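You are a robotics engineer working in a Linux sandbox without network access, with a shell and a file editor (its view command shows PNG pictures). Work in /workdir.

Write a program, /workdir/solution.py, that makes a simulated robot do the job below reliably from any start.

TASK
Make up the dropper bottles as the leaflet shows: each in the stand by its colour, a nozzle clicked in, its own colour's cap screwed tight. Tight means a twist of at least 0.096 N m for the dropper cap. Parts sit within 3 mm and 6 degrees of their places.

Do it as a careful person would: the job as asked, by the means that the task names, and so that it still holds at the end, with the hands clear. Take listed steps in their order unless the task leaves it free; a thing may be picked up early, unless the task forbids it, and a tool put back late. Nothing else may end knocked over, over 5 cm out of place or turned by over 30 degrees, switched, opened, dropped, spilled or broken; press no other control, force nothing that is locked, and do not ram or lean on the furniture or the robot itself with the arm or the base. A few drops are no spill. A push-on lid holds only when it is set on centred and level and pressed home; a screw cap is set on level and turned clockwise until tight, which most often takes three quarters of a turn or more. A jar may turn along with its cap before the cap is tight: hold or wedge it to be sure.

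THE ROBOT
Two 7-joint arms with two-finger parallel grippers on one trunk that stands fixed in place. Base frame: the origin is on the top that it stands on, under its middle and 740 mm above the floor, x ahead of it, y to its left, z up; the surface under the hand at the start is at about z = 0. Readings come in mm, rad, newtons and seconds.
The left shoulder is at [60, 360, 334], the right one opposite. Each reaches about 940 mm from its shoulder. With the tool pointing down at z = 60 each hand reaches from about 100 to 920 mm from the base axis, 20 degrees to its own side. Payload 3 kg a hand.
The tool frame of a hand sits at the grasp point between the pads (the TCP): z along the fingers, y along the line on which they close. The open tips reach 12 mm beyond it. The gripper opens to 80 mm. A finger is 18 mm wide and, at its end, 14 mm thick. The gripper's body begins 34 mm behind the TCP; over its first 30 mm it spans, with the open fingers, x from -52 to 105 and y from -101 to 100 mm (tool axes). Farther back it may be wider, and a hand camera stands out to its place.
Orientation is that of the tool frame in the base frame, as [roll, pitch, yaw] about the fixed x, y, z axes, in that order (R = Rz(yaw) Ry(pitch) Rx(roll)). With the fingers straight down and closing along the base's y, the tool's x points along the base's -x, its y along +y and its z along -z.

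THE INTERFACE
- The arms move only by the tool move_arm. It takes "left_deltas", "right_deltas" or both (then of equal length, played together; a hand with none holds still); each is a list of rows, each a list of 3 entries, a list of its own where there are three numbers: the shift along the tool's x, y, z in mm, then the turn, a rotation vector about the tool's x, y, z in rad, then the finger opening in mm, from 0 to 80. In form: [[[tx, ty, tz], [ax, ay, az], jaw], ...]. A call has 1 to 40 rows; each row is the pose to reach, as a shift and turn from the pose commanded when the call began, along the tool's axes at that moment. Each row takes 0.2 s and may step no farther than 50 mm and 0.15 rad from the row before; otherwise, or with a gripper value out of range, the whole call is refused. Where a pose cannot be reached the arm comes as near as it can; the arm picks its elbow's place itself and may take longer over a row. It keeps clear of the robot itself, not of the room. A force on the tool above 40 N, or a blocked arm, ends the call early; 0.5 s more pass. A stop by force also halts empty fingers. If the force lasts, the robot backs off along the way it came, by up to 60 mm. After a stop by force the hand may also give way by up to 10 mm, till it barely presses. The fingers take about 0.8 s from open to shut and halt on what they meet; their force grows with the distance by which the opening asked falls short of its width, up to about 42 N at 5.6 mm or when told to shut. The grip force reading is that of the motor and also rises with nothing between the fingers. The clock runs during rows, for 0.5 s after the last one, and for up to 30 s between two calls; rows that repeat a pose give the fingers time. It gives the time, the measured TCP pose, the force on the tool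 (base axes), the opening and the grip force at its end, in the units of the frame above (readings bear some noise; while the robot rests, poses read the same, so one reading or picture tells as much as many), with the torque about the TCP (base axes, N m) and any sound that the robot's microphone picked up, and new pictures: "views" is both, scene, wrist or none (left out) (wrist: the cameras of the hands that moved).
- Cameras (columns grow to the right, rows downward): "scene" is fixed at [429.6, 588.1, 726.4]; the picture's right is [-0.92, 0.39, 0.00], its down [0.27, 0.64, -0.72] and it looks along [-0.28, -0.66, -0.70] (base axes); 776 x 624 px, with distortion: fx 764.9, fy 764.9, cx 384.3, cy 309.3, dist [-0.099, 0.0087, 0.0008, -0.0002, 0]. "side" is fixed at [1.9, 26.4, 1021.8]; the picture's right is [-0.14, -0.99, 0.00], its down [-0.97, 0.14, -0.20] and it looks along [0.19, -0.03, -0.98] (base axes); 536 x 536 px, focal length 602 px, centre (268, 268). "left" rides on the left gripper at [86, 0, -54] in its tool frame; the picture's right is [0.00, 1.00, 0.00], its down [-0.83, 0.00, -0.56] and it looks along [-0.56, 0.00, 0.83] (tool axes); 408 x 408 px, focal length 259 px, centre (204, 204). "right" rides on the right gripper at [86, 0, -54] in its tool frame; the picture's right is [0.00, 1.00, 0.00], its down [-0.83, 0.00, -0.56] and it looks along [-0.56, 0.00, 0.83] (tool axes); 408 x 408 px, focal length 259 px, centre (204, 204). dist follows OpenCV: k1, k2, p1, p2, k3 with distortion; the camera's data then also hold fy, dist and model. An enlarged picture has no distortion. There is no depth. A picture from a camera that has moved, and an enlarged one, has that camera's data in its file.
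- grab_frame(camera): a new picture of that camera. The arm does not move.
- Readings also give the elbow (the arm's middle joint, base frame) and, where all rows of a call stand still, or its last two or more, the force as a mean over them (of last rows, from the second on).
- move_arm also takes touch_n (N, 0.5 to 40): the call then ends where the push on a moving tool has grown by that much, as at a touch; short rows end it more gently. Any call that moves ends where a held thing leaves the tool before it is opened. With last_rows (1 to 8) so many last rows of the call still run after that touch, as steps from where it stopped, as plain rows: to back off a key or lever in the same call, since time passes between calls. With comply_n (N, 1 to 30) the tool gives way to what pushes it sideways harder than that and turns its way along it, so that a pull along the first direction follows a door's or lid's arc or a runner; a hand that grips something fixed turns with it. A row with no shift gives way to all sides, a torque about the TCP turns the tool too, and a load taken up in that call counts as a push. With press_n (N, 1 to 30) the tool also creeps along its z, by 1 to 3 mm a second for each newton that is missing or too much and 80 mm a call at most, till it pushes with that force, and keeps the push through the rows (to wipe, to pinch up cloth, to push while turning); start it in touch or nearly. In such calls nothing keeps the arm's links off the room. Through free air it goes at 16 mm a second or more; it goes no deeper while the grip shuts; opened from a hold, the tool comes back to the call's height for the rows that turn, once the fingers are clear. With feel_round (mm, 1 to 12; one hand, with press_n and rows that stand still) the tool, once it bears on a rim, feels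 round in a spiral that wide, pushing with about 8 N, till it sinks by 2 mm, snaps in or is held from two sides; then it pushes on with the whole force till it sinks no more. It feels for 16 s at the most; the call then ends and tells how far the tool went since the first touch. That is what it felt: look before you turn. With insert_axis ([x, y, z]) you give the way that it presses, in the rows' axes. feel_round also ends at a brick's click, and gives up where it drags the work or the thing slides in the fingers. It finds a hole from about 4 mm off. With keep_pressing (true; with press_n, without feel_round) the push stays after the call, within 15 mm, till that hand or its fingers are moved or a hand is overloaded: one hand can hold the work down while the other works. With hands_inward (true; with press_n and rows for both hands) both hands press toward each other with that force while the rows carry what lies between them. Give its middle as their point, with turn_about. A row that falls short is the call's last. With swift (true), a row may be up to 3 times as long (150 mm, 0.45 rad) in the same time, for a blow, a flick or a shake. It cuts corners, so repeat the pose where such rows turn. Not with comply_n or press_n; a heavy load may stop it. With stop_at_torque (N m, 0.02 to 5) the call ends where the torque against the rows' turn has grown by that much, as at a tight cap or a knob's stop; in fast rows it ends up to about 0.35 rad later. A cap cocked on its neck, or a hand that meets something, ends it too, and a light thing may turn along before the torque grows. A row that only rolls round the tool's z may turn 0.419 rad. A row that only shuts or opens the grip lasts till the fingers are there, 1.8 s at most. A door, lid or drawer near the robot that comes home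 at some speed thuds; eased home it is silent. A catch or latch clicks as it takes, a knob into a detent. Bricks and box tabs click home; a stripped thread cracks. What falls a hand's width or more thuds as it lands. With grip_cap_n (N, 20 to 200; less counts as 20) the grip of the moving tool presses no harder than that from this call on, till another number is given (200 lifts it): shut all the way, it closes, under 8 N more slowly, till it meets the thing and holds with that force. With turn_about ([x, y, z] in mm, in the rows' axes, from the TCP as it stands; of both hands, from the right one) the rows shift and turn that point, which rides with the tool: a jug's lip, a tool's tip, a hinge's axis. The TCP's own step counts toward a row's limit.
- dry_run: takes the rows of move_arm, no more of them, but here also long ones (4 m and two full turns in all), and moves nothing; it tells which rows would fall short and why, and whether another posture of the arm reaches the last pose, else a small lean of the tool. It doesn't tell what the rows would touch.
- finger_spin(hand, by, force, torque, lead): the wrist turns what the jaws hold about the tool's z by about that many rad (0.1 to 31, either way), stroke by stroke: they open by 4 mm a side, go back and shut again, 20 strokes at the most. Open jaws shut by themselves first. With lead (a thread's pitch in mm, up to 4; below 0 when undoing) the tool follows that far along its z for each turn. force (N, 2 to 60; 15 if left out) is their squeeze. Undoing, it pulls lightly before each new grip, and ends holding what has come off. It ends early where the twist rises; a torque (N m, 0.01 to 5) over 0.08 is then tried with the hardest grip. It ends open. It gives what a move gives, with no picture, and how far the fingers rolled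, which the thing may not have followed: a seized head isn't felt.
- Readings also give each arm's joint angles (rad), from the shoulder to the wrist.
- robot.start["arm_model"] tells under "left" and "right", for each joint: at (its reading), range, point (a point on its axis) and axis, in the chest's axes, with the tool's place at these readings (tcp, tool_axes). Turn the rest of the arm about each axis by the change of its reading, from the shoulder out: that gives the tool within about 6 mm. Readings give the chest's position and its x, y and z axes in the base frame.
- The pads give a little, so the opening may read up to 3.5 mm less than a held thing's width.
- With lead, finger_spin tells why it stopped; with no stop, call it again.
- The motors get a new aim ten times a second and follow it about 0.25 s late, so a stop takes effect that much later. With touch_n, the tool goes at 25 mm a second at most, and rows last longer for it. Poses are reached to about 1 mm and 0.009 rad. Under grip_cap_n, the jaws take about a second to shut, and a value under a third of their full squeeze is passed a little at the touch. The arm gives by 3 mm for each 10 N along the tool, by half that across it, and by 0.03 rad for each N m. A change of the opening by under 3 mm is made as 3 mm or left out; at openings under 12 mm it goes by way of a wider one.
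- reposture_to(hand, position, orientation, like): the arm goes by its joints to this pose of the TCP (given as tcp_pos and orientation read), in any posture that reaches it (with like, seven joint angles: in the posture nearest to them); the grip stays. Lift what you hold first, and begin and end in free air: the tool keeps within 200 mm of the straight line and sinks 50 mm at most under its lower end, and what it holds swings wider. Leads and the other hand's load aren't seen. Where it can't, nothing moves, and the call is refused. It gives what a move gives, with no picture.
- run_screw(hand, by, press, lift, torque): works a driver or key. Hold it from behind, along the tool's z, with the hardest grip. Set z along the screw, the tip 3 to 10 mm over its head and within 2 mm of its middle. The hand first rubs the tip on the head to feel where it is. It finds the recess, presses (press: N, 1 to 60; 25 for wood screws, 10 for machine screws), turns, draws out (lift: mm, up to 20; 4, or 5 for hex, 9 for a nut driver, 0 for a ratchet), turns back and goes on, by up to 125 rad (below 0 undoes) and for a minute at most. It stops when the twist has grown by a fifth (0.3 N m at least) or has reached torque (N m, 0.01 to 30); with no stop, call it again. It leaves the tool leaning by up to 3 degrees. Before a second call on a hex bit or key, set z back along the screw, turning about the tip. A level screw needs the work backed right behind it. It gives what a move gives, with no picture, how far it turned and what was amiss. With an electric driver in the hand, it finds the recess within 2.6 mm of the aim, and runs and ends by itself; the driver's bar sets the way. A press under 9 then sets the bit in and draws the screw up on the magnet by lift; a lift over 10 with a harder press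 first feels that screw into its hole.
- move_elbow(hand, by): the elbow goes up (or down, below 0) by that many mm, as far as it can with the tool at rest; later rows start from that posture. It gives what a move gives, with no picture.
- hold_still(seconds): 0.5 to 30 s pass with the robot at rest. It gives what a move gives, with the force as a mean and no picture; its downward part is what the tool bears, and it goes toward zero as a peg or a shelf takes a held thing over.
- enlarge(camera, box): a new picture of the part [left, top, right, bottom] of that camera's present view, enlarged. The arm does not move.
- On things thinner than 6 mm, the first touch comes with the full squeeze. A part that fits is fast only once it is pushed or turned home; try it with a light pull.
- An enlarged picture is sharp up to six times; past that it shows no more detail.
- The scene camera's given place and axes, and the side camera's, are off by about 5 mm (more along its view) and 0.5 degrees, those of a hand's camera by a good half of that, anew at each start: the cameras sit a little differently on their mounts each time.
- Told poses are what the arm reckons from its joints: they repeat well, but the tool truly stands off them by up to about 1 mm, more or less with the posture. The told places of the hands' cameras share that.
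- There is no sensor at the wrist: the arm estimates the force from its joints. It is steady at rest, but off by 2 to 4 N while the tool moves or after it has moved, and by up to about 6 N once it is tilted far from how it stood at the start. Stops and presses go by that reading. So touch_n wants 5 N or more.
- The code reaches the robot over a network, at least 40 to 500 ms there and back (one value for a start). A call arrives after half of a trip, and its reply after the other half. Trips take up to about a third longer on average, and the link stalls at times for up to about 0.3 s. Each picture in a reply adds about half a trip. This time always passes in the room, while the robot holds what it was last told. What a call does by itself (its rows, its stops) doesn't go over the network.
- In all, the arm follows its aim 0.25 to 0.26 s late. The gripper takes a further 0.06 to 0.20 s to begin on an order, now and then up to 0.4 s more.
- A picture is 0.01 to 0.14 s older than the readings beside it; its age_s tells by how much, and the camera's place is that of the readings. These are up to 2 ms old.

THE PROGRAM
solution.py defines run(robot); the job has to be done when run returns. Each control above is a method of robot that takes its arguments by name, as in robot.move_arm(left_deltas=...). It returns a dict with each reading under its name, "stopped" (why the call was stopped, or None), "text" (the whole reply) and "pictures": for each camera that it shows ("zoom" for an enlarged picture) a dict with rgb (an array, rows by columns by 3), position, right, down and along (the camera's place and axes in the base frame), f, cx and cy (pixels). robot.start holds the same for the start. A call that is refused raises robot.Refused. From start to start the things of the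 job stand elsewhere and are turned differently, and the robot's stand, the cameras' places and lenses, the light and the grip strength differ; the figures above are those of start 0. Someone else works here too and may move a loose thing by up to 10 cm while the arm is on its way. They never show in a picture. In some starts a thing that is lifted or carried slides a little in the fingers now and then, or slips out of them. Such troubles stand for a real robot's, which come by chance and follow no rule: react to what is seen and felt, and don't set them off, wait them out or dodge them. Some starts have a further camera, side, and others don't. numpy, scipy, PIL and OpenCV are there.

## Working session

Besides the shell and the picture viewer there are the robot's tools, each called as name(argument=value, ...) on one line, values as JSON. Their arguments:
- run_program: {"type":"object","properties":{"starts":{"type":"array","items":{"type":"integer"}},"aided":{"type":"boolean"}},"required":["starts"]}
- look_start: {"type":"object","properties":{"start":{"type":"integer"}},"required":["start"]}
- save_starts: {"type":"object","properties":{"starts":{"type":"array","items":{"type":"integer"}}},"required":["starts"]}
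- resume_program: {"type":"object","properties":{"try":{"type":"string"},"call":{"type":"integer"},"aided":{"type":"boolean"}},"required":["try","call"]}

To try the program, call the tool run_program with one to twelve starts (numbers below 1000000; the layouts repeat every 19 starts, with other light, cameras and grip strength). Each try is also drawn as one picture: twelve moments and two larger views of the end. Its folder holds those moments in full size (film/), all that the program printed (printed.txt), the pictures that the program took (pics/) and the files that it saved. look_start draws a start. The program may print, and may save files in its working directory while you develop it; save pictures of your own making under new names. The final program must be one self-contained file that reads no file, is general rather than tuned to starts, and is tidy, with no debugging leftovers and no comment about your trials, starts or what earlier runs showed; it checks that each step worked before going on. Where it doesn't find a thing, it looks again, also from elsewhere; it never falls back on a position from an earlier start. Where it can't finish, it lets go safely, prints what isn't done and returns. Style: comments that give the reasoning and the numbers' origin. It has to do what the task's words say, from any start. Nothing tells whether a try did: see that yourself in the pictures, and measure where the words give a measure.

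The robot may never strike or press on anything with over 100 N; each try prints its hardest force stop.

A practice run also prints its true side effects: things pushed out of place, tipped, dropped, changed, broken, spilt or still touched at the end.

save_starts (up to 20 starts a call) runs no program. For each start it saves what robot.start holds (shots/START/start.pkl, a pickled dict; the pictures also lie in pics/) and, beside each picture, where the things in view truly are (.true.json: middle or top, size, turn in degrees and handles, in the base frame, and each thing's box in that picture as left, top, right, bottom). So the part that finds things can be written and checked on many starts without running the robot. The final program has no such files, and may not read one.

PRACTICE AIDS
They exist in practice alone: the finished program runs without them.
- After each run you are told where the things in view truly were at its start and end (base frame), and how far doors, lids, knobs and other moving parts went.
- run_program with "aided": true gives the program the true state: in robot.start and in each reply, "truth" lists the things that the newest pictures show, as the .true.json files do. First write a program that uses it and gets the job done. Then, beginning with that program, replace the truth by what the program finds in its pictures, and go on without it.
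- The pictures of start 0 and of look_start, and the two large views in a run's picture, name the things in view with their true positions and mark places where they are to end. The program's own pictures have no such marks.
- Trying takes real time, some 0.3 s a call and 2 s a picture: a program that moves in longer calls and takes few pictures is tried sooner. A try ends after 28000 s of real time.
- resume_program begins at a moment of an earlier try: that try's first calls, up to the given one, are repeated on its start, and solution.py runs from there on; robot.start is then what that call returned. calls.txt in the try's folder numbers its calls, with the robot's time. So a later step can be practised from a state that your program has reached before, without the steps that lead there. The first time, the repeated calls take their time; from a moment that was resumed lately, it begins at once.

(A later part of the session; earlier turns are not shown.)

run_program(starts=[88,79,73,87,84], aided=true)

```text
start 88: the program ran to its end; ended at 1271 s after 1014 calls; force stops 0; side effects: none; picture: runs/061_start88/film.png
truly, at the start (base frame, mm): bottle stand middle [257.0, 141.0, 13.0], turned -175.0 degrees; paint bottle middle [359.0, 273.0, 39.0], turned 120.0 degrees; paint bottle middle [411.0, 148.0, 39.0], turned -79.0 degrees; paint bottle middle [267.0, 267.0, 39.0], turned -159.0 degrees; dropper nozzle middle [106.0, 35.0, 6.0], turned -163.0 degrees; dropper cap middle [415.0, -178.0, 13.0], turned 22.0 degrees; dropper nozzle middle [302.0, 30.0, 26.0], turned -88.0 degrees; dropper cap middle [201.0, -87.0, 13.0], turned -15.0 degrees; dropper nozzle middle [469.0, -21.0, 6.0], turned -3.0 degrees; dropper cap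 middle [320.0, -99.0, 13.0], turned -95.0 degrees; box lid middle [595.0, 560.0, 147.0], turned -90.0 degrees; storage box middle [595.0, 560.0, 76.0], turned -90.0 degrees; dropper leaflet middle [610.0, 79.0, 133.0], turned -90.0 degrees; paint pot middle [630.0, -370.0, 44.0], turned -93.0 degrees; nozzle holder middle [302.0, 30.0, 8.0], turned -88.0 degrees
truly, at the end (base frame, mm): bottle stand middle [257.0, 143.0, 13.0], turned -175.0 degrees; paint bottle middle [322.0, 138.0, 43.0], turned 5.0 degrees; paint bottle middle [258.0, 133.0, 43.0], turned -86.0 degrees; paint bottle middle [194.0, 128.0, 43.0], turned 3.0 degrees; dropper nozzle middle [322.0, 138.0, 92.0], turned -145.0 degrees; dropper cap middle [322.0, 138.0, 90.0], turned 65.0 degrees; dropper nozzle middle [194.0, 128.0, 92.0], turned -71.0 degrees; dropper cap middle [258.0, 133.0, 90.0], turned 64.0 degrees; dropper nozzle middle [258.0, 133.0, 92.0], turned -159.0 degrees; dropper cap middle [194.0, 128.0, 90.0], turned 76.0 degrees
  before right bottle[321, 137, 43]/0 nozzle[321, 137, 105]/1 tool tilt 0.1
  pressed True True bottle[322, 137, 43]/0 nozzle[322, 138, 92]/1 tool tilt 0.2
nozzle red bottle[322, 137, 43]/0 nozzle[322, 137, 92]/1
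  before right bottle[257, 132, 43]/0 nozzle[257, 132, 105]/1 tool tilt 0.1
  pressed True True bottle[258, 132, 43]/0 nozzle[258, 133, 91]/0 tool tilt 0.1
nozzle yellow bottle[258, 132, 43]/0 nozzle[258, 132, 92]/0
  before right bottle[193, 127, 43]/0 nozzle[193, 127, 104]/0 tool tilt 0.2
  pressed True True bottle[193, 127, 43]/0 nozzle[193, 127, 92]/0 tool tilt 0.4
nozzle blue bottle[193, 127, 43]/0 nozzle[193, 127, 92]/0
cap red bottle[322, 137, 43]/0 nozzle[322, 137, 92]/1 cap[322, 137, 90]/0
cap yellow bottle[258, 132, 43]/0 cap[258, 132, 90]/0 nozzle[258, 132, 92]/0
cap blue bottle[194, 128, 43]/0 nozzle[194, 128, 92]/0 cap[194, 128, 90]/0
All three bottles are made up.

start 79: the program ran to its end; ended at 1908 s after 1346 calls; force stops 0; side effects: none; picture: runs/061_start79/film.png
truly, at the start (base frame, mm): bottle stand middle [311.0, 5.0, 13.0], turned -90.0 degrees; paint bottle middle [95.0, 80.0, 39.0], turned -172.0 degrees; paint bottle middle [276.0, 207.0, 39.0], turned 44.0 degrees; paint bottle middle [205.0, 67.0, 39.0], turned 20.0 degrees; dropper nozzle middle [210.0, -149.0, 6.0], turned 144.0 degrees; dropper cap middle [401.0, -243.0, 13.0], turned 9.0 degrees; dropper nozzle middle [285.0, -220.0, 6.0], turned 165.0 degrees; dropper cap middle [190.0, -294.0, 13.0], turned -9.0 degrees; dropper nozzle middle [414.0, 11.0, 6.0], turned 45.0 degrees; dropper cap middle [271.0, -319.0, 13.0], turned 173.0 degrees; dropper leaflet middle [549.0, -19.0, 133.0], turned -89.0 degrees; nozzle holder middle [330.0, -175.0, 8.0], turned -90.0 degrees; box lid middle [595.0, 460.0, 147.0], turned -90.0 degrees; paint pot middle [630.0, -470.0, 44.0], turned -93.0 degrees; storage box middle [595.0, 460.0, 76.0], turned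 -90.0 degrees; paint pot middle [580.0, -560.0, 44.0], turned -66.0 degrees
truly, at the end (base frame, mm): bottle stand middle [311.0, 6.0, 13.0], turned -90.0 degrees; paint bottle middle [322.0, 70.0, 43.0], turned -90.0 degrees; paint bottle middle [321.0, 6.0, 43.0], turned -1.0 degrees; paint bottle middle [322.0, -58.0, 43.0], turned 88.0 degrees; dropper nozzle middle [322.0, 70.0, 92.0], turned -151.0 degrees; dropper cap middle [322.0, 70.0, 90.0], turned -15.0 degrees; dropper nozzle middle [321.0, 7.0, 92.0], turned 148.0 degrees; dropper cap middle [321.0, 6.0, 90.0], turned 59.0 degrees; dropper nozzle middle [321.0, -58.0, 92.0], turned 162.0 degrees; dropper cap middle [322.0, -58.0, 90.0], turned 72.0 degrees
the red cap is no longer where it was; looking again
  before right bottle[320, 69, 43]/0 nozzle[320, 71, 104]/1 tool tilt 0.2
  pressed True True bottle[321, 70, 43]/1 nozzle[321, 71, 92]/1 tool tilt 0.4
nozzle red bottle[321, 70, 43]/0 nozzle[321, 70, 92]/0
  before right bottle[320, 6, 43]/0 nozzle[320, 8, 103]/1 tool tilt 0.1
  pressed False False bottle[320, 6, 43]/1 nozzle[321, 8, 98]/7 tool tilt 0.1
  before right bottle[320, 6, 43]/0 nozzle[320, 7, 104]/7 tool tilt 0.2
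  pressed False False bottle[320, 6, 43]/0 nozzle[320, 8, 98]/6 tool tilt 0.2
  before right bottle[320, 6, 43]/0 nozzle[320, 7, 104]/6 tool tilt 0.1
  pressed False False bottle[321, 6, 43]/1 nozzle[320, 8, 98]/6 tool tilt 0.1
the nozzle does not go in; looking again
  before right bottle[321, 6, 43]/0 nozzle[320, 7, 104]/0 tool tilt 0.3
  pressed True True bottle[321, 7, 43]/0 nozzle[321, 7, 92]/3 tool tilt 0.0
nozzle yellow bottle[321, 6, 43]/0 nozzle[321, 7, 92]/3
  before left bottle[321, -58, 43]/0 nozzle[320, -59, 104]/1 tool tilt 0.1
  pressed True True bottle[322, -59, 43]/0 nozzle[321, -59, 92]/2 tool tilt 0.3
nozzle blue bottle[322, -58, 43]/0 nozzle[322, -59, 92]/2
cap red bottle[322, 70, 43]/0 nozzle[322, 70, 92]/1 cap[322, 70, 90]/0
cap blue bottle[321, -58, 43]/0 nozzle[321, -58, 92]/1 cap[321, -58, 90]/0
cap yellow bottle[321, 6, 43]/0 nozzle[321, 7, 92]/2 cap[321, 6, 90]/0
All three bottles are made up.

start 73: the program ran to its end; ended at 1719 s after 1542 calls; force stops 0; side effects: none; picture: runs/061_start73/film.png
truly, at the start (base frame, mm): bottle stand middle [231.0, 80.0, 13.0], turned -84.0 degrees; paint bottle middle [159.0, 450.0, 39.0], turned 105.0 degrees; paint bottle middle [326.0, 251.0, 39.0], turned 10.0 degrees; paint bottle middle [233.0, 331.0, 39.0], turned 31.0 degrees; dropper nozzle middle [126.0, 5.0, 6.0], turned 64.0 degrees; dropper cap middle [397.0, -151.0, 13.0], turned 138.0 degrees; dropper nozzle middle [304.0, -110.0, 6.0], turned -54.0 degrees; dropper cap middle [150.0, -153.0, 13.0], turned 140.0 degrees; dropper nozzle middle [321.0, -42.0, 6.0], turned 121.0 degrees; dropper cap middle [291.0, -194.0, 13.0], turned -111.0 degrees; dropper leaflet middle [545.0, 122.0, 133.0], turned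 -86.0 degrees; nozzle holder middle [280.0, -75.0, 8.0], turned -90.0 degrees; box lid middle [545.0, 560.0, 147.0], turned -90.0 degrees; storage box middle [545.0, 560.0, 76.0], turned -90.0 degrees; paint pot middle [580.0, -370.0, 44.0], turned -93.0 degrees
truly, at the end (base frame, mm): bottle stand middle [228.0, 81.0, 13.0], turned -85.0 degrees; paint bottle middle [233.0, 145.0, 43.0], turned 94.0 degrees; paint bottle middle [237.0, 81.0, 43.0], turned 5.0 degrees; paint bottle middle [242.0, 18.0, 43.0], turned -85.0 degrees; dropper nozzle middle [76.0, -7.0, 6.0], turned 50.0 degrees; dropper cap middle [397.0, -151.0, 13.0], turned 138.0 degrees; dropper nozzle middle [238.0, 81.0, 92.0], turned -70.0 degrees; dropper cap middle [150.0, -153.0, 13.0], turned 140.0 degrees; dropper nozzle middle [233.0, 145.0, 92.0], turned 97.0 degrees; dropper cap middle [291.0, -194.0, 13.0], turned -111.0 degrees
the nozzle slipped out of the right hand; looking again
the nozzle is no longer where it was; looking again
the nozzle is no longer where it was; looking again
the nozzle slipped out of the right hand; looking again
the nozzle slipped out of the left hand; looking again
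the nozzle slipped out of the right hand; looking again
  before right bottle[233, 145, 43]/0 nozzle[233, 145, 104]/0 tool tilt 0.3
  pressed True True bottle[233, 145, 43]/0 nozzle[233, 146, 92]/1 tool tilt 0.4
nozzle red bottle[233, 145, 43]/0 nozzle[233, 145, 92]/0
  before right bottle[237, 82, 43]/0 nozzle[237, 81, 104]/0 tool tilt 0.0
  pressed True True bottle[238, 82, 43]/0 nozzle[237, 82, 92]/0 tool tilt 0.2
nozzle yellow bottle[237, 81, 43]/0 nozzle[238, 81, 92]/0
there is no way to take the nozzle; looking again
there is no way to take the nozzle; looking again
there is no way to take the nozzle; looking again
there is no way to take the nozzle; looking again
there is no way to take the nozzle; looking again
there is no way to take the nozzle; looking again
there is no way to take the nozzle; looking again
there is no way to take the nozzle; looking again
there is no way to take the nozzle; looking again
Not done: red cap, yellow cap, blue nozzle, blue cap

start 87: the program ran to its end; ended at 1630 s after 1356 calls; force stops 0; side effects: none; picture: runs/061_start87/film.png
truly, at the start (base frame, mm): bottle stand middle [257.0, -13.0, 13.0], turned 15.0 degrees; paint bottle middle [185.0, 174.0, 39.0], turned 67.0 degrees; paint bottle middle [416.0, 88.0, 39.0], turned 156.0 degrees; paint bottle middle [255.0, 145.0, 39.0], turned -48.0 degrees; dropper nozzle middle [228.0, -269.0, 6.0], turned 69.0 degrees; dropper cap middle [528.0, -289.0, 13.0], turned 120.0 degrees; dropper nozzle middle [392.0, -309.0, 6.0], turned -124.0 degrees; dropper cap middle [174.0, -201.0, 13.0], turned -47.0 degrees; dropper nozzle middle [421.0, -79.0, 6.0], turned 81.0 degrees; dropper cap middle [398.0, -357.0, 13.0], turned -22.0 degrees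; dropper leaflet middle [604.0, -15.0, 133.0], turned -93.0 degrees; nozzle holder middle [330.0, -225.0, 8.0], turned -90.0 degrees; box lid middle [595.0, 410.0, 147.0], turned -90.0 degrees; paint pot middle [630.0, -520.0, 44.0], turned -93.0 degrees; paint pot middle [580.0, -610.0, 44.0], turned -66.0 degrees; storage box middle [595.0, 410.0, 76.0], turned -90.0 degrees
truly, at the end (base frame, mm): bottle stand middle [258.0, -12.0, 13.0], turned 15.0 degrees; paint bottle middle [194.0, -20.0, 43.0], turned 103.0 degrees; paint bottle middle [256.0, -3.0, 43.0], turned -165.0 degrees; paint bottle middle [318.0, 14.0, 43.0], turned -75.0 degrees; dropper nozzle middle [256.0, -3.0, 92.0], turned -102.0 degrees; dropper cap middle [194.0, -20.0, 90.0], turned 178.0 degrees; dropper nozzle middle [317.0, 15.0, 92.0], turned -165.0 degrees; dropper cap middle [256.0, -3.0, 90.0], turned 74.0 degrees; dropper nozzle middle [194.0, -20.0, 92.0], turned 133.0 degrees; dropper cap middle [318.0, 14.0, 90.0], turned 105.0 degrees
the nozzle slipped out of the left hand; looking again
the blue bottle slipped out of the right hand; looking again
the red bottle has slid in the right hand; planning anew
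  before left bottle[193, -21, 43]/0 nozzle[192, -21, 105]/0 tool tilt 0.1
  pressed True True bottle[193, -21, 43]/0 nozzle[193, -22, 92]/0 tool tilt 0.1
nozzle red bottle[193, -21, 43]/0 nozzle[193, -21, 92]/0
  before right bottle[255, -4, 43]/0 nozzle[254, -4, 105]/1 tool tilt 0.2
  pressed True True bottle[255, -3, 43]/0 nozzle[254, -3, 92]/0 tool tilt 0.4
nozzle yellow bottle[254, -3, 43]/0 nozzle[254, -3, 92]/0
  before right bottle[316, 14, 43]/0 nozzle[316, 14, 98]/1 tool tilt 0.3
  pressed True True bottle[317, 14, 43]/0 nozzle[316, 15, 92]/4 tool tilt 0.1
nozzle blue bottle[317, 13, 43]/0 nozzle[316, 14, 92]/3
cap blue bottle[317, 14, 43]/0 nozzle[317, 15, 92]/3 cap[317, 14, 90]/0
the left arm cannot get to its place; looking again
cap red bottle[194, -20, 43]/0 cap[194, -20, 90]/0 nozzle[194, -20, 92]/0
cap yellow bottle[256, -3, 43]/0 nozzle[256, -3, 92]/0 cap[256, -3, 90]/0
All three bottles are made up.

start 84: the program ran to its end; ended at 1463 s after 991 calls; force stops 0; side effects: none; picture: runs/061_start84/film.png
truly, at the start (base frame, mm): bottle stand middle [308.0, 86.0, 13.0], turned -114.0 degrees; paint bottle middle [171.0, 193.0, 39.0], turned -74.0 degrees; paint bottle middle [406.0, 269.0, 39.0], turned 73.0 degrees; paint bottle middle [272.0, 264.0, 39.0], turned -114.0 degrees; dropper nozzle middle [285.0, -229.0, 6.0], turned -44.0 degrees; dropper cap middle [547.0, -246.0, 13.0], turned 102.0 degrees; dropper nozzle middle [281.0, -77.0, 26.0], turned -86.0 degrees; dropper cap middle [180.0, -154.0, 13.0], turned -73.0 degrees; dropper nozzle middle [355.0, -53.0, 6.0], turned 23.0 degrees; dropper cap middle [391.0, -204.0, 13.0], turned -80.0 degrees; dropper leaflet middle [592.0, 145.0, 133.0],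 turned -85.0 degrees; paint pot middle [630.0, -370.0, 44.0], turned -93.0 degrees; box lid middle [595.0, 560.0, 147.0], turned -90.0 degrees; paint pot middle [580.0, -460.0, 44.0], turned -66.0 degrees; storage box middle [595.0, 560.0, 76.0], turned -90.0 degrees
truly, at the end (base frame, mm): bottle stand middle [309.0, 87.0, 13.0], turned -114.0 degrees; paint bottle middle [345.0, 142.0, 43.0], turned 66.0 degrees; paint bottle middle [318.0, 84.0, 43.0], turned 155.0 degrees; paint bottle middle [292.0, 24.0, 43.0], turned 66.0 degrees; dropper nozzle middle [345.0, 142.0, 92.0], turned -144.0 degrees; dropper cap middle [345.0, 142.0, 90.0], turned 63.0 degrees; dropper nozzle middle [292.0, 24.0, 92.0], turned -82.0 degrees; dropper cap middle [318.0, 84.0, 90.0], turned 65.0 degrees; dropper nozzle middle [318.0, 84.0, 92.0], turned -115.0 degrees; dropper cap middle [292.0, 24.0, 90.0], turned 60.0 degrees
  before right bottle[343, 140, 43]/0 nozzle[343, 141, 104]/0 tool tilt 0.0
  pressed True True bottle[343, 141, 43]/0 nozzle[343, 142, 92]/0 tool tilt 0.1
nozzle red bottle[343, 141, 43]/0 nozzle[343, 141, 92]/0
  before right bottle[317, 83, 43]/0 nozzle[317, 84, 104]/0 tool tilt 0.3
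  pressed True True bottle[317, 83, 43]/0 nozzle[317, 84, 92]/3 tool tilt 0.2
nozzle yellow bottle[317, 83, 43]/0 nozzle[317, 83, 92]/3
  before left bottle[290, 24, 43]/0 nozzle[291, 24, 105]/0 tool tilt 0.1
  pressed True True bottle[291, 24, 43]/0 nozzle[291, 24, 92]/0 tool tilt 0.4
nozzle blue bottle[291, 24, 43]/0 nozzle[291, 24, 92]/0
cap red bottle[345, 141, 43]/0 nozzle[345, 141, 92]/0 cap[345, 141, 90]/0
cap yellow bottle[318, 83, 43]/0 cap[318, 83, 90]/0 nozzle[318, 83, 92]/1
cap blue bottle[292, 24, 43]/0 nozzle[292, 24, 92]/0 cap[292, 24, 90]/0
All three bottles are made up.
```

```bash
cd /workdir && ls && cat runs/061_start73/printed.txt | tail -60 && wc -l src/*.py
```

```text
ba1.py
ba2.py
ba3.py
ba4.py
ba5.py
brief.py
build.py
cal1.pkl
cal3.pkl
cal5.pkl
core.py
dev
ed.py
ends.py
exbase.py
fl.py
kin.py
layouts.py
meas.py
meas2.py
meas3.py
meas3b.py
mkw2.py
mkworlds.py
mont.py
pics
rebuild.py
runs
shots
show.sh
show_starts.py
solution.py
src
src_bak_037
src_bak_038
src_bak_041
src_bak_042
src_bak_048
src_bak_049
src_bak_053
src_bak_059
start0
sv.py
t_bottle.py
t_cal.py
t_fall.py
t_find.py
t_guard.py
t_guard2.py
t_ik.py
t_map.py
t_mock.py
t_moved.py
t_neck.py
t_plan.py
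t_probe.py
t_route.py
t_why.py
tilts.py
v
the nozzle slipped out of the right hand; looking again
the nozzle is no longer where it was; looking again
the nozzle is no longer where it was; looking again
the nozzle slipped out of the right hand; looking again
the nozzle slipped out of the left hand; looking again
the nozzle slipped out of the right hand; looking again
  before right bottle[233, 145, 43]/0 nozzle[233, 145, 104]/0 tool tilt 0.3
  pressed True True bottle[233, 145, 43]/0 nozzle[233, 146, 92]/1 tool tilt 0.4
nozzle red bottle[233, 145, 43]/0 nozzle[233, 145, 92]/0
  before right bottle[237, 82, 43]/0 nozzle[237, 81, 104]/0 tool tilt 0.0
  pressed True True bottle[238, 82, 43]/0 nozzle[237, 82, 92]/0 tool tilt 0.2
nozzle yellow bottle[237, 81, 43]/0 nozzle[238, 81, 92]/0
there is no way to take the nozzle; looking again
there is no way to take the nozzle; looking again
there is no way to take the nozzle; looking again
there is no way to take the nozzle; looking again
there is no way to take the nozzle; looking again
there is no way to take the nozzle; looking again
there is no way to take the nozzle; looking again
there is no way to take the nozzle; looking again
there is no way to take the nozzle; looking again
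Not done: red cap, yellow cap, blue nozzle, blue cap
    29 src/p0_head.py
    98 src/p1_geom.py
   111 src/p2_shapes.py
   311 src/p3_vision.py
   327 src/p4_arm.py
   320 src/p5_find.py
   312 src/p6_plan.py
   682 src/p7_job.py
  2190 total
```

```bash
cd /workdir && cat src/p7_job.py
```

```text
# ---------------------------------------------------------------- the job

GRIP = 20.          # N: the least that can be asked; it holds every part, and does not squash the thin cap
FIRM_GRIP = 32.     # N: lets the pads give a cap well over the twist at which they stop
THREAD_PITCH = 3.
CAP_CLEAR = 36.     # an opening that leaves 5 mm on each side of a cap
TOUCH = 10.         # N: well over the 2 to 4 N by which the force reading drifts
GIVE = 0.3          # mm by which the arm gives for each N along the tool
TWIST = 0.3         # N m: three times what counts as tight, and clear of the torque reading's noise
# Poses for looking over the table (x, y on the arm's own side, z, tilt); the second pair if the first is not enough.
LOOKOUTS = (((350, 360, 400, 0.55), (350, 80, 400, 0.42)), ((400, 240, 400, 0.55), (270, -30, 340, 0.4)))


def has_slid(before, now):
    """A held part is measured to 3 mm along the camera's view and to 0.04 rad; more than that is a slide."""
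    distance, angle = apart(before, now)
    return distance > 4.2 or angle > 0.09


class Job:
    def __init__(self, robot):
        readings = dict(robot.start, whole=robot.start['pictures'])
        self.arms = [Arm(robot, name, readings) for name in ('left', 'right')]
        self.table = Table()
        self.failures = []      # tool poses at which a grasp has failed
        self.pending = set()    # the colours whose next part may be on its seat, but is not known to be home

    # ------------------------------------------------------------ getting about

    def other(self, arm):
        return self.arms[arm is self.arms[0]]

    def idle(self, arm):
        """The other arm's blocks while it waits at home."""
        return self.other(arm).blocks(self.other(arm).home)

    def travel(self, arm, goal):
        if np.abs(goal - arm.joints).max() < 0.05:
            return
        other = self.other(arm)
        blocks = self.table.blocks() + other.blocks(other.joints) + (other.held.blocks() if other.load else [])
        legs, level = route(arm, goal, blocks)
        for joints, tools in legs:
            arm.trail.append(joints)
            try:
                arm.follow(tools) if level else arm.repose(joints)
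            except Stopped:     # something unseen is there: go back, and keep away from now on
                self.table.bumps.append(post(arm.tool, 5, -5, 5))
                arm.follow(tools[np.abs(joints - arm.joints).sum(1).argmin()::-1])
                raise

    def park(self, arm):
        """If no way home is free from here, an empty hand goes back along the way it came until one is."""
        for joints in arm.trail[::-1] + [None]:
            try:
                self.travel(arm, arm.home)
                break
            except Changed:
                if arm.load or joints is None:
                    raise
                arm.repose(joints[np.abs(joints - arm.joints).sum(1).argmin()::-1])
        arm.trail.clear()

    def clear(self):
        """From any state: both hands empty and at home."""
        for arm in self.arms:
            arm.load = arm.load if arm.opening > 3 else None
            arm.withdraw()
        for arm in sorted(self.arms, key=lambda arm: bool(arm.load)):
            if arm.load:
                self.put_down(arm)
            if self.table.leaflet is None and arm.tool[2, 3] < 390:     # nothing is known yet: straight up, over all
                arm.move(shift(-20, 0, 400 - arm.tool[2, 3]) @ arm.tool)
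            self.park(arm)

    # ------------------------------------------------------------ looking

    def survey(self):
        views = []
        for lookouts in LOOKOUTS:
            for arm in self.arms:
                for x, y, z, tilt in lookouts:
                    self.travel(arm, arm.chain.solve([pointing_down(x, arm.side * y, z, tilt)])[0][0])
                    if arm.mount is MOUNT:
                        arm.calibrate()
                    arm.grip(80)
                    views.append(arm.panorama())
                self.park(arm)
            try:
                self.table.read(views)
            except Trouble:
                if lookouts is LOOKOUTS[-1]:
                    raise
                continue
            for colour in sorted(self.pending):
                self.resume(colour)
            if not self.table.missing():
                return
        self.table.search(views)
        self.look_round_stand()

    def look_round_stand(self):
        """The bottles may hide a fallen part from the lookouts, so look down each side of the stand, and on its top.

        At 380 mm the whole hand is higher than the leaflet; 70 mm out, it looks past the bottles to the stand's foot.
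        """
        for side in (Y, -Y, X, -X, np.zeros(3)):
            foot = side * (*STAND_HALF, 0)
            foot, eye = carry(self.table.stand.place, [foot, foot + 70 * side + 380 * Z])
            options = []
            for arm in self.arms:
                paths = [[aimed(eye, foot - eye) @ turn(Z * roll) @ inverse(arm.mount)] for roll in rolls('cap')]
                joints, costs = postures(arm, paths, 80, self.table.blocks() + self.idle(arm))
                options += zip(costs + np.abs(joints - arm.joints).max(1), itertools.repeat(arm), joints)
            cost, arm, joints = min(options, key=first)
            if self.table.missing() and np.isfinite(cost):
                with contextlib.suppress(Changed):      # no way leads there
                    self.park(self.other(arm))
                    self.travel(arm, joints)
                    self.table.search([arm.look(foot, 135)])

    def measure_fixtures(self, arm, part):
        """Where the fingers will pass close by the stand or the holder, the survey is not exact enough."""
        for thing in self.table.fixtures:
            if thing.blocks()[0].distance(part.middle) < 40:
                blocks = blocks_of(self.table.things(thing))
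                view = arm.look(part.middle, 70)
                thing.place, _ = fit([view], thing.shape, thing.place, (3, 3, 0, 0, 0, 0.02), 5, blocks)

    def measure_resting(self, part, views, radius=8):
        """Fit a resting part to the views of an approach. The newest has to show it, since it may have been moved."""
        blocks = blocks_of(self.table.things(part))
        found = refit(views, part, blocks)
        match = score(views[-1:], found, blocks)
        if len(views) == 1:     # from close by, it may turn out to rest in another way
            better, other = identify(views, part.kind, part.colour, part.middle, self.table.things(part), radius)
            if better > match + 0.08:
                match, found = better, other
        if match < MATCH - 0.1:
            raise Trouble(f'the {part} is no longer where it was')
        turned = part.kind == 'cap' and found.axis @ part.axis < 0     # its outline is the same both ways round
        part.place, part.leans = found.place @ turn(Y * np.pi * turned), found.leans
        if part.kind == 'cap':
            part.place = right_way_round(views, part)

    def measure_held(self, holder, views):
        """Fit the holder's load. The pads fix it along their y, but it may have slid or swung between them."""
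        part, axes = holder.held, holder.tool[:3, :3]
        blocks = finger_blocks(holder.tool, holder.opening)
        best = 0, None
        for x, z, swing in [(0, 0, 0), *itertools.product((0, -4, 4), (0, -5, 5), (0, -0.2, 0.2))]:
            start = holder.tool @ shift(x, 0, z) @ turn(Y * swing) @ inverse(holder.load[1])
            place, match = fit(views, part.shape, start, (3, 1, 3, 0.02, 0.1, 0.02), 3, blocks, axes)
            best = max(best, (match, place), key=first)
            if match > 0.7 and not has_slid(part.place, place):
                break
        if best[0] < 0.4:
            raise Trouble(f'the {part} is not to be seen in the {holder.name} hand')
        return best[1]

    def check_hold(self, arm, planned):
        """Measure the arm's hold of its load. A part that has slid is not safe to put in; it is to be taken anew."""
        part, view = arm.load[0], arm.look(arm.held.middle, arm.held.shape.radius + 8)
        place, taken = self.measure_held(arm, [view]), arm.tool @ inverse(planned)
        if has_slid(taken, place):
            arm.load = part, inverse(place) @ arm.tool
            raise Changed(f'the {part} has slid in the {arm.name} hand')
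        # One view tells depth poorly. It was taken to 0.3 mm, and if it has crept since, then downward.
        spread = (0.2, 0.5, 2, 0.005, 0.006, 0.005) if planned[2, 2] < -0.9 else (1, 0.5, 1, 0.005, 0.01, 0.005)
        place, _ = fit([view], part.shape, taken, spread, 3, finger_blocks(arm.tool, arm.opening), arm.tool[:3, :3])
        return inverse(place) @ arm.tool

    def measure_seat(self, arm, kind, colour):
        """Where a part has to go: by the stand for a bottle, else by the bottle's neck or its nozzle."""
        seat, stand = self.table.seat(kind, colour), self.table.stand
        if kind == 'bottle':
            views = [arm.look(stand.middle, 125), arm.look(seat[:3, 3] + (0, 0, STAND_HEIGHT), 50)]
            place, blocks = stand.place, blocks_of(self.table.things(stand) + [arm.held])
            for reach in (7, 3):
                place, match = fit(views, STAND, place, FLAT, reach, blocks)
            if match < 0.4:
                raise Trouble('the stand is no longer where it was')
            stand.place = place
            return self.table.seat(kind, colour)
        below = STEPS[STEPS.index(kind) - 1]
        place = self.look_at_seat(arm, below, colour, self.table.seat(below, colour), 3, 0)
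        if place is None:
            raise Trouble(f'the {colour} {below} is no longer in its place')
        return shift(*place[:2, 3] - seat[:2, 3]) @ seat

    def look_at_seat(self, arm, kind, colour, seat, aside, over, cocked=False):
        """The pose of a part that may be so far beside and over its seat; None if it does not show there.

        A part that has fallen on the neck may sit there cocked by about 0.3 rad; that has to match better.
        A nozzle's plug has play, so even when it is home it may lean by 0.04 rad or so.
        """
        shape, play = NECK if kind == 'bottle' else SHAPES[kind], 0.04 * (kind == 'nozzle')
        blocks = blocks_of(self.table.things(colour) + ([arm.held] if arm.load else []))
        if kind == 'nozzle':
            blocks.append(post(seat, NECK_RADIUS, -20, 0))
        view = arm.look(carry(seat, shape.middle + Z * over / 2), shape.radius + 8 + over / 2)
        # Rims and steps give edges that lie close behind each other in the picture, so several starts are tried.
        starts = [(shift(*view.camera[:2, :2] @ (right, ahead), z) @ seat, 0)
                  for right, ahead, z in corners((0, -2, 2), (0, -2, 2), range(0, over + 1, 4))]
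        if cocked:
            mouth = shift(*seat[:2, 3], MOUTH)
            starts += [(mouth @ turn(0.27 * heading(angle)) @ shift(z=z) @ inverse(mouth) @ seat, 0.1)
                       for angle in np.arange(8) * np.pi / 4 for z in (5, 10)]
        best = 0, None
        for start, tilt in starts:
            place, match = fit([view], shape, start, (aside, aside, over, *[max(tilt, play)] * 2, 0), 3, blocks)
            best = max(best, (match - tilt - abs(place[2, 3] - seat[2, 3]) / 200, place), key=first)
        # An empty pocket has edges that may pass for a neck, so the shoulder has to show the colour too.
        empty = kind == 'bottle' and tints([view], carry(seat, ring(13, 60)))[COLOURS.index(colour)] < 0.2
        return best[1] if best[0] > 0.38 and not empty else None

    def look_at_cap(self, arm, colour):
        """The pose of the cap between the open fingers; None unless it stands upright and clear of both pads."""
        upright, gap = arm.tool @ inverse(top_hold('cap')), arm.opening / 2 - CAP_RADIUS
        view = arm.look(upright[:3, 3], CAP.radius + 14)
        blocks = blocks_of(self.table.things(colour)) + finger_blocks(arm.tool, arm.opening)
        best = 0, None
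        for z, y in itertools.product((0, -4, 4), (0, -gap, gap)):      # it may hang on a pad and tip the bottle
            start = upright @ shift(0, y, z) @ turn(-X * y / 100)
            place, match = fit([view], CAP, start, (3, 3, 3, 0.02, 0.02, 0), 3, blocks)
            best = max(best, (match, place), key=first)
            if best[0] > 0.7 and y == gap:
                break
        match, place = best
        x, y, _ = carry(inverse(arm.tool) @ place, (0, 0, TOP_GRASP['cap'][0]))
        return place if match > 0.5 and abs(y) < gap - 1.8 and abs(x) < 5 else None

    # ------------------------------------------------------------ choosing what to do

    def ways(self, part, uses, table):
        """The ways in which either arm can take a part, cheapest first. What has failed costs more, twice is out."""
        options, found = sorted(grasps(part, uses), key=lambda grasp: grasp.cost), []
        for start in range(0, len(options), 300):
            if len(found) > 30 and found[30].cost < options[start].cost:
                break
            for arm in self.arms:
                for way in ways_to_take(arm, part, options[start:start + 300], table.blocks(part) + self.idle(arm)):
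                    gaps = (apart(way.grasp.on(part), tool) for tool in self.failures)
                    failed = sum(far < 10 and angle < 0.3 for far, angle in gaps)
                    if failed < 2:
                        found.append(way._replace(cost=way.cost + 3 * failed))
            found.sort(key=first)
        return found

    def seating(self, arm, kind, hold, colour):
        blocks = self.table.filled(kind).blocks(colour) + self.idle(arm)
        return way_to_seat(arm, kind, hold, self.table.seat(kind, colour), blocks)

    def direct(self, part, table):
        """The best way to put a part in without setting it down between: cost, way and colour; or None."""
        best = np.inf, None, None
        ways = self.ways(part, DIRECT, table)
        for colour in self.table.takers(part):
            for way in ways:
                if way.cost + 1 > best[0]:
                    break
                fitter, hold = ((way.arm, way.grasp.hold) if way.grasp.use == 'fit' else
                                (self.other(way.arm), top_hold(part.kind)))
                best = min(best, (way.cost + self.seating(fitter, part.kind, hold, colour)[0], way, colour), key=first)
        return best if best[0] < np.inf else None

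    def advance(self):
        """Do the next thing. Parts in tight spots are moved out first, before more is built up beside them."""
        table = self.table
        kind = STEPS[min(table.stage.values())]
        for part in table.parts:
            if not self.direct(part, table.filled(part.kind)) and (self.relocate(part) or self.unseat(part)):
                return
        due = [part for part in table.parts if part.kind == kind]
< truncated lines 275-391 >
...    later.parts = others
        places = ways_to_put(arm, part, hold, opening, later.blocks() + self.idle(arm) + list(needed))
        for place, joints in itertools.islice(places, 48):
            if self.is_handy(part.at(place).laid_flat() if part.leans else part.at(place), later):
                yield place, joints

    def relocate(self, part, needed=()):
        """Move a part to a good place. False if there is no way to."""
        others = [other for other in self.table.parts if other is not part]
        for uses in (['fit'], ['move']) if part.kind == 'bottle' else [ANY]:    # a bottle is best set upright at once
            ways = self.ways(part, uses, self.table)
            # Ways of nearly the same cost are nearly alike, so each arm's first, ninth and seventeenth are tried.
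            chosen = [way for arm in self.arms for way in [way for way in ways if way.arm is arm][:17:8]]
            for way in sorted(chosen, key=first):
                load = as_set_down(part, way.grasp), way.grasp.hold
                if any(self.good_places(way.arm, load, way.grasp.width + 12, others, needed)):
                    self.take(part, way)
                    self.put_down(way.arm, needed)
                    return True
        return False

    def put_down(self, arm, needed=()):
        """Set the load down, and look where it has come to rest."""
        part, hold = arm.load
        self.park(self.other(arm))
        good = self.good_places(arm, arm.load, arm.opening + 12, self.table.parts, needed)
        free = ways_to_put(arm, part, hold, arm.opening + 12, self.table.blocks() + self.idle(arm))
        for place, joints in itertools.chain(itertools.islice(good, 12), itertools.islice(free, 24)):
            with contextlib.suppress(Changed):      # no way leads there
                self.travel(arm, joints)
                left = self.lower(arm, place @ hold)
                break
        else:       # it is set down on whatever is under it, and is not to be taken in the same way again
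            place = shift(z=-arm.held.lowest) @ arm.held.place
            self.failures += [place @ hold] * 2
            left = self.lower(arm, place @ hold)
        place = shift(z=max(left, 0)) @ place
        self.release(arm)
        arm.exit = arm.tool @ shift(z=-STANDOFF)
        arm.withdraw()
        part = part.at(place)
        self.table.parts.append(part)
        self.measure_resting(part, [arm.look(part.middle, part.shape.radius + 30)], 25)

    def hand_over(self, giver, colour):
        """The other hand takes the load by its top, again with three looks on the way in. Gives that hand."""
        taker, part = self.other(giver), giver.load[0]
        near = giver.tool[:3, 3], self.table.seat(part.kind, colour)[:3, 3]
        giving, taking, hold = meeting(giver, taker, near, self.table.blocks())
        width, views = TOP_GRASP[part.kind][1], []
        self.travel(giver, giving)
        taker.grip(width + 12)
        self.travel(taker, taking)
        taker.exit = taker.tool
        for back in (STANDOFF, 45, 16):
            taker.move(giver.held.place @ hold @ shift(z=-back), 20, touch_n=TOUCH)
            views.append(taker.look(giver.held.middle, part.shape.radius + 5 + back / 10))
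            giver.load = part, inverse(self.measure_held(giver, views)) @ giver.tool
        taker.settle(giver.held.place @ hold @ shift(z=-10), touch_n=TOUCH)
        taker.settle(giver.held.place @ hold, touch_n=TOUCH)
        self.close(taker, part, width)
        taker.load = giver.held.set_upright(), hold
        self.release(giver)
        for arm in (taker, giver):
            arm.exit = arm.tool @ shift(z=-60)
        taker.withdraw()
        giver.withdraw()
        self.park(giver)
        return taker

    # ------------------------------------------------------------ putting parts in

    def put_in(self, arm, colour):
        part, planned = arm.load
        kind = part.kind
        self.pending.add(colour)
        cost, spin, joints = self.seating(arm, kind, planned, colour)
        if not np.isfinite(cost):
            raise Trouble(f'the {arm.name} arm cannot bring the {part} to its seat')
        self.travel(arm, joints)
        for _ in range(3):
            seat = self.measure_seat(arm, kind, colour)
            arm.load = part, self.check_hold(arm, planned)
            goal = seat @ spin @ arm.load[1]
            arm.exit = shift(z=HOVER[kind]) @ goal
            arm.settle(shift(z=ENTRY[kind]) @ goal, touch_n=TOUCH)
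            if kind == 'nozzle':    # pressed askew, it would be forced out of the fingers
                self.check_hold(arm, planned)
                entered = self.press(arm)
            else:                   # a cap comes to rest on its thread, 8 mm over its seat
                entered = self.insert(arm, shift(z=8 * (kind == 'cap')) @ goal)
            if entered:
                self.release(arm)
                self.finish(arm, kind, colour, seat)
                return
            arm.withdraw()
        raise Trouble(f'the {part} does not go in')

    def insert(self, arm, goal):
        """Lower a bottle or a cap, on past the push by which the lead-in centres it. False if it has not entered.

        A cap has 0.6 mm of play round the nozzle's flange, which is about what the arm errs by. If it stays there,
        5 mm high, it is lifted and tried a little aside; dragged across, it would only tip the bottle.
        """
        for angle in np.arange(6) * 0.8 * np.pi:
            left, aim = np.inf, shift(*0.9 * heading(angle) * (angle > 0)) @ goal
            arm.move(shift(z=arm.tool[2, 3] - goal[2, 3] + 3 * (angle > 0)) @ aim)
            for _ in range(4):
                before, left = left, self.lower(arm, aim)
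                if left < 3.5:
                    return True
                if left > before - 1:
                    break
        return False

    def press(self, arm):
        """Push a nozzle down in steps of 2 mm, with the fingertips on its flange. False if it has not entered.

        It snaps in from 3 mm over its seat. On the neck's rim it stays a plug's length high, 7 mm, and does not sink
        as the push grows; in the lead-in it has begun to sink by 23 N. The arm tells height to 2 mm.
        Under the push the hand swings 2 mm outward, which would set the nozzle askew, so each step steers it back.
        """
        idle, centre, steered, arm.sounds, touched = arm.force[2], arm.tool[:2, 3], np.zeros(2), '', -np.inf
        for _ in range(30):
            steer = 0.8 * (centre - arm.tool[:2, 3])
            stopped, steered = arm.play([shift(*steer, -2) @ arm.tool])['stopped'], steered + steer
            arm.rest()
            push, height = arm.force[2] - idle, arm.tool[2, 3] - TIP - FLANGE_HEIGHT - MOUTH
            touched = max(touched, height) if push > TOUCH else touched
            home = 'snap' in arm.sounds or height < 1
            entered = home or height < np.clip(touched - 1.5, 5, 6.5)
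            if stopped or push > (20 if home else 45 if entered else 23):
                break
        arm.play([shift(*-steered, GIVE * max(push, 0)) @ arm.tool])
        if entered and not home and height > 2.5:
            self.release(arm)
            raise Trouble('the nozzle does not click in')
        return entered

    def screw(self, arm, colour, seat):
        """Screw a cap on, stroke by stroke. Gives its pose once it is tight, all the way down and clear of the pads."""
        blocks = self.table.blocks(colour) + self.idle(arm)
        tight, peels, turned, lowest = False, 0, 0., np.inf
        for _ in range(30):
            arm.grip(CAP_CLEAR)
            place = self.look_at_cap(arm, colour)
            if place is None:
                if peels == 6:
                    raise Trouble(f'the {colour} cap does not stand free between the fingers')
                tight, peels = False, peels + 1
                self.peel(arm, peels, blocks)
                continue
            height = place[2, 3] - seat[2, 3]
            if tight and height < 1.2:
                return place
            if height < lowest - 0.8:
                turned, lowest = 0., height
            elif turned > 4 * np.pi:    # a thread takes within one turn
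                break
            back = free_roll(arm, blocks)[0]
            across = (arm.tool @ turn(-Z * back))[:3, 0]
            arm.roll(-back)
            arm.settle(aimed(place[:3, 3] + Z * TOP_GRASP['cap'][0], -Z, across), touch_n=TOUCH)
            self.close(arm, 'cap', 2 * CAP_RADIUS)
            span = free_roll(arm, blocks)[1]
            # The height is good to half a mm, which is 1 rad of the thread.
            tight, turned = self.twist(arm, span, 2 * np.pi * height / THREAD_PITCH - 1), turned + span
        arm.grip(CAP_CLEAR)
        raise Trouble(f'the {colour} cap does not go down on its thread')

    def twist(self, arm, span, free):
        """Turn the cap by span at most, slowly after the free angle. True if the twist stops it twice at one angle.

        The square pocket keeps the bottle from turning; pressing down keeps the stand from turning.
        A stop takes effect a quarter of a second late, and a single one may be a jerk of the joints.
        """
        start, centre, stop, done, firm, tight = arm.joints[6], arm.tool[:2, 3], -1., 0., False, False
        for _ in range(16):
            stride, end = (0.2, min(free, span)) if done < min(free, span) - 0.2 else (0.03, span)
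            count = min(int((end - done) / stride), 37)
            if count < 1:
                break
            if stride < 0.2 and not firm and done > free - 0.2:
                arm.grip(0, FIRM_GRIP)
                firm = True
            rolls = np.r_[0, 0, 0, np.arange(1, count + 1) * stride]
            stopped = arm.step([turn(Z * roll) for roll in rolls], stop_at_torque=TWIST,
                               press_n=16 if firm else 8)['stopped']
            before, done = done, arm.chain.sense * (arm.joints[6] - start)
            if stopped and 'torque grew' in stopped:
                tight, stop = done - stop < 0.12, done
                if tight:
                    break
            elif stopped or done - before < rolls[-1] / 2:
                break
        # Take the push out, and set the bottle upright again: the hand gives way a little at each stop.
        arm.play([shift(*centre - arm.tool[:2, 3], GIVE * max(arm.force[2], 0)) @ arm.tool])
        return tight

    def peel(self, arm, attempt, blocks):
        """Free a pad on which the cap has caught: press the bottle into its pocket and shear sideways.

        The bottle tips by 7 mm before it bears on the pocket; the rest of the way builds up 15 to 25 N.
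        A quarter turn of the open fingers then sets it upright again.
        """
        tool, slide = arm.tool, (17 if attempt < 3 else 21) * (-1) ** attempt
        way = np.vstack([np.linspace(start, end, count + 1)[1:] for start, end, count in (
            ((0, 0, 0), (0, 0, 8), 3), ((0, 0, 8), (slide, 0, 8), 10), ((slide, 0, 8), (0, 0, 0), 5))])
        if arm.step([shift(*point) for point in way])['stopped']:
            arm.move(tool, 4)
        back = min(free_roll(arm, blocks)[0], np.pi / 2)
        arm.roll(-back)
        arm.roll(back)

    def finish(self, arm, kind, colour, seat):
        """With the open hand round a part on its seat: finish the step, draw back and see that the part is home."""
        if kind == 'cap':
            seat = shift(*self.screw(arm, colour, seat)[:2, 3] - seat[:2, 3]) @ seat
        arm.withdraw()
        place = self.look_at_seat(arm, kind, colour, seat, 1.5 if kind == 'bottle' else 0.7, 4)
        # The hand has felt it go home. The look, which tells height to 4 mm only, is for whether it has stayed there.
        if place is None or place[2, 3] - seat[2, 3] > 5.5:
            raise Trouble(f'the {colour} {kind} is not home')
        self.table.stage[colour] += 1
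        self.pending.remove(colour)

    def resume(self, colour):
        """After trouble, a part that is not on the table may be on its seat: look, and finish it there."""
        kind = STEPS[self.table.stage[colour]]
        tint = None if kind == 'nozzle' else colour
        if (kind, tint) not in self.table.missing():
            self.pending.remove(colour)
            return
        hold, (_, width), seat = top_hold(kind), TOP_GRASP[kind], self.table.seat(kind, colour)
        cost, spin, joints, arm = min(((*self.seating(arm, kind, hold, colour), arm) for arm in self.arms), key=first)
        if not np.isfinite(cost):
            raise Trouble(f'neither arm reaches the seat of the {colour} {kind}')
        arm.grip(width + 14)
        self.travel(arm, joints)
        place = self.look_at_seat(arm, kind, colour, seat, 2, 16, kind != 'bottle')
        if place is not None and angle_between(place[:3, 2], Z) > 0.12:     # cocked: it has to come off again
            self.table.parts.append(Thing(kind, place, tint, leans=True))
        elif place is not None:
            seat, arm.exit = shift(*place[:2, 3] - seat[:2, 3]) @ seat, arm.tool
            if kind != 'bottle':
                arm.settle(shift(z=place[2, 3] - seat[2, 3]) @ seat @ spin @ hold, touch_n=TOUCH)
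            if kind == 'nozzle':
                self.close(arm, kind, width)
                entered = self.press(arm)
                self.release(arm)
                if not entered:
                    raise Trouble(f'the nozzle on the {colour} bottle does not go in')
            self.finish(arm, kind, colour, seat)
        self.park(arm)

    def work(self):
        self.clear()
        self.survey()
        changes = 0
        for _ in range(24):     # nine parts, some of them moved first
            if not self.table.wanted():
                return
            try:
                self.advance()
            except Changed as change:
                changes += 1
                if changes > 4:
                    raise
                print(f'{change}; planning anew')
                self.clear()
        raise Trouble('the work does not get on')


def run(robot):
    """Work until all is done, or until eight attempts in a row have not got one part further."""
    job = Job(robot)
    setbacks = Trouble, robot.Refused, ValueError, cv2.error    # the last two: a picture with nothing to fit to
    attempts = Counter()        # by the number of parts that are left
    while job.table.wanted() and attempts[len(job.table.wanted())] < 8:
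        attempts[len(job.table.wanted())] += 1
        try:
            job.work()
        except setbacks as setback:
            print(f'{setback}; looking again')
    for _ in range(3):
        try:
            job.clear()
            break
        except setbacks as setback:
            print(setback)
    left = [f'{colour} {kind}' for colour in COLOURS for kind in job.table.due(colour)]
    print('Not done: ' + ', '.join(left) if left else 'All three bottles are made up.')
```

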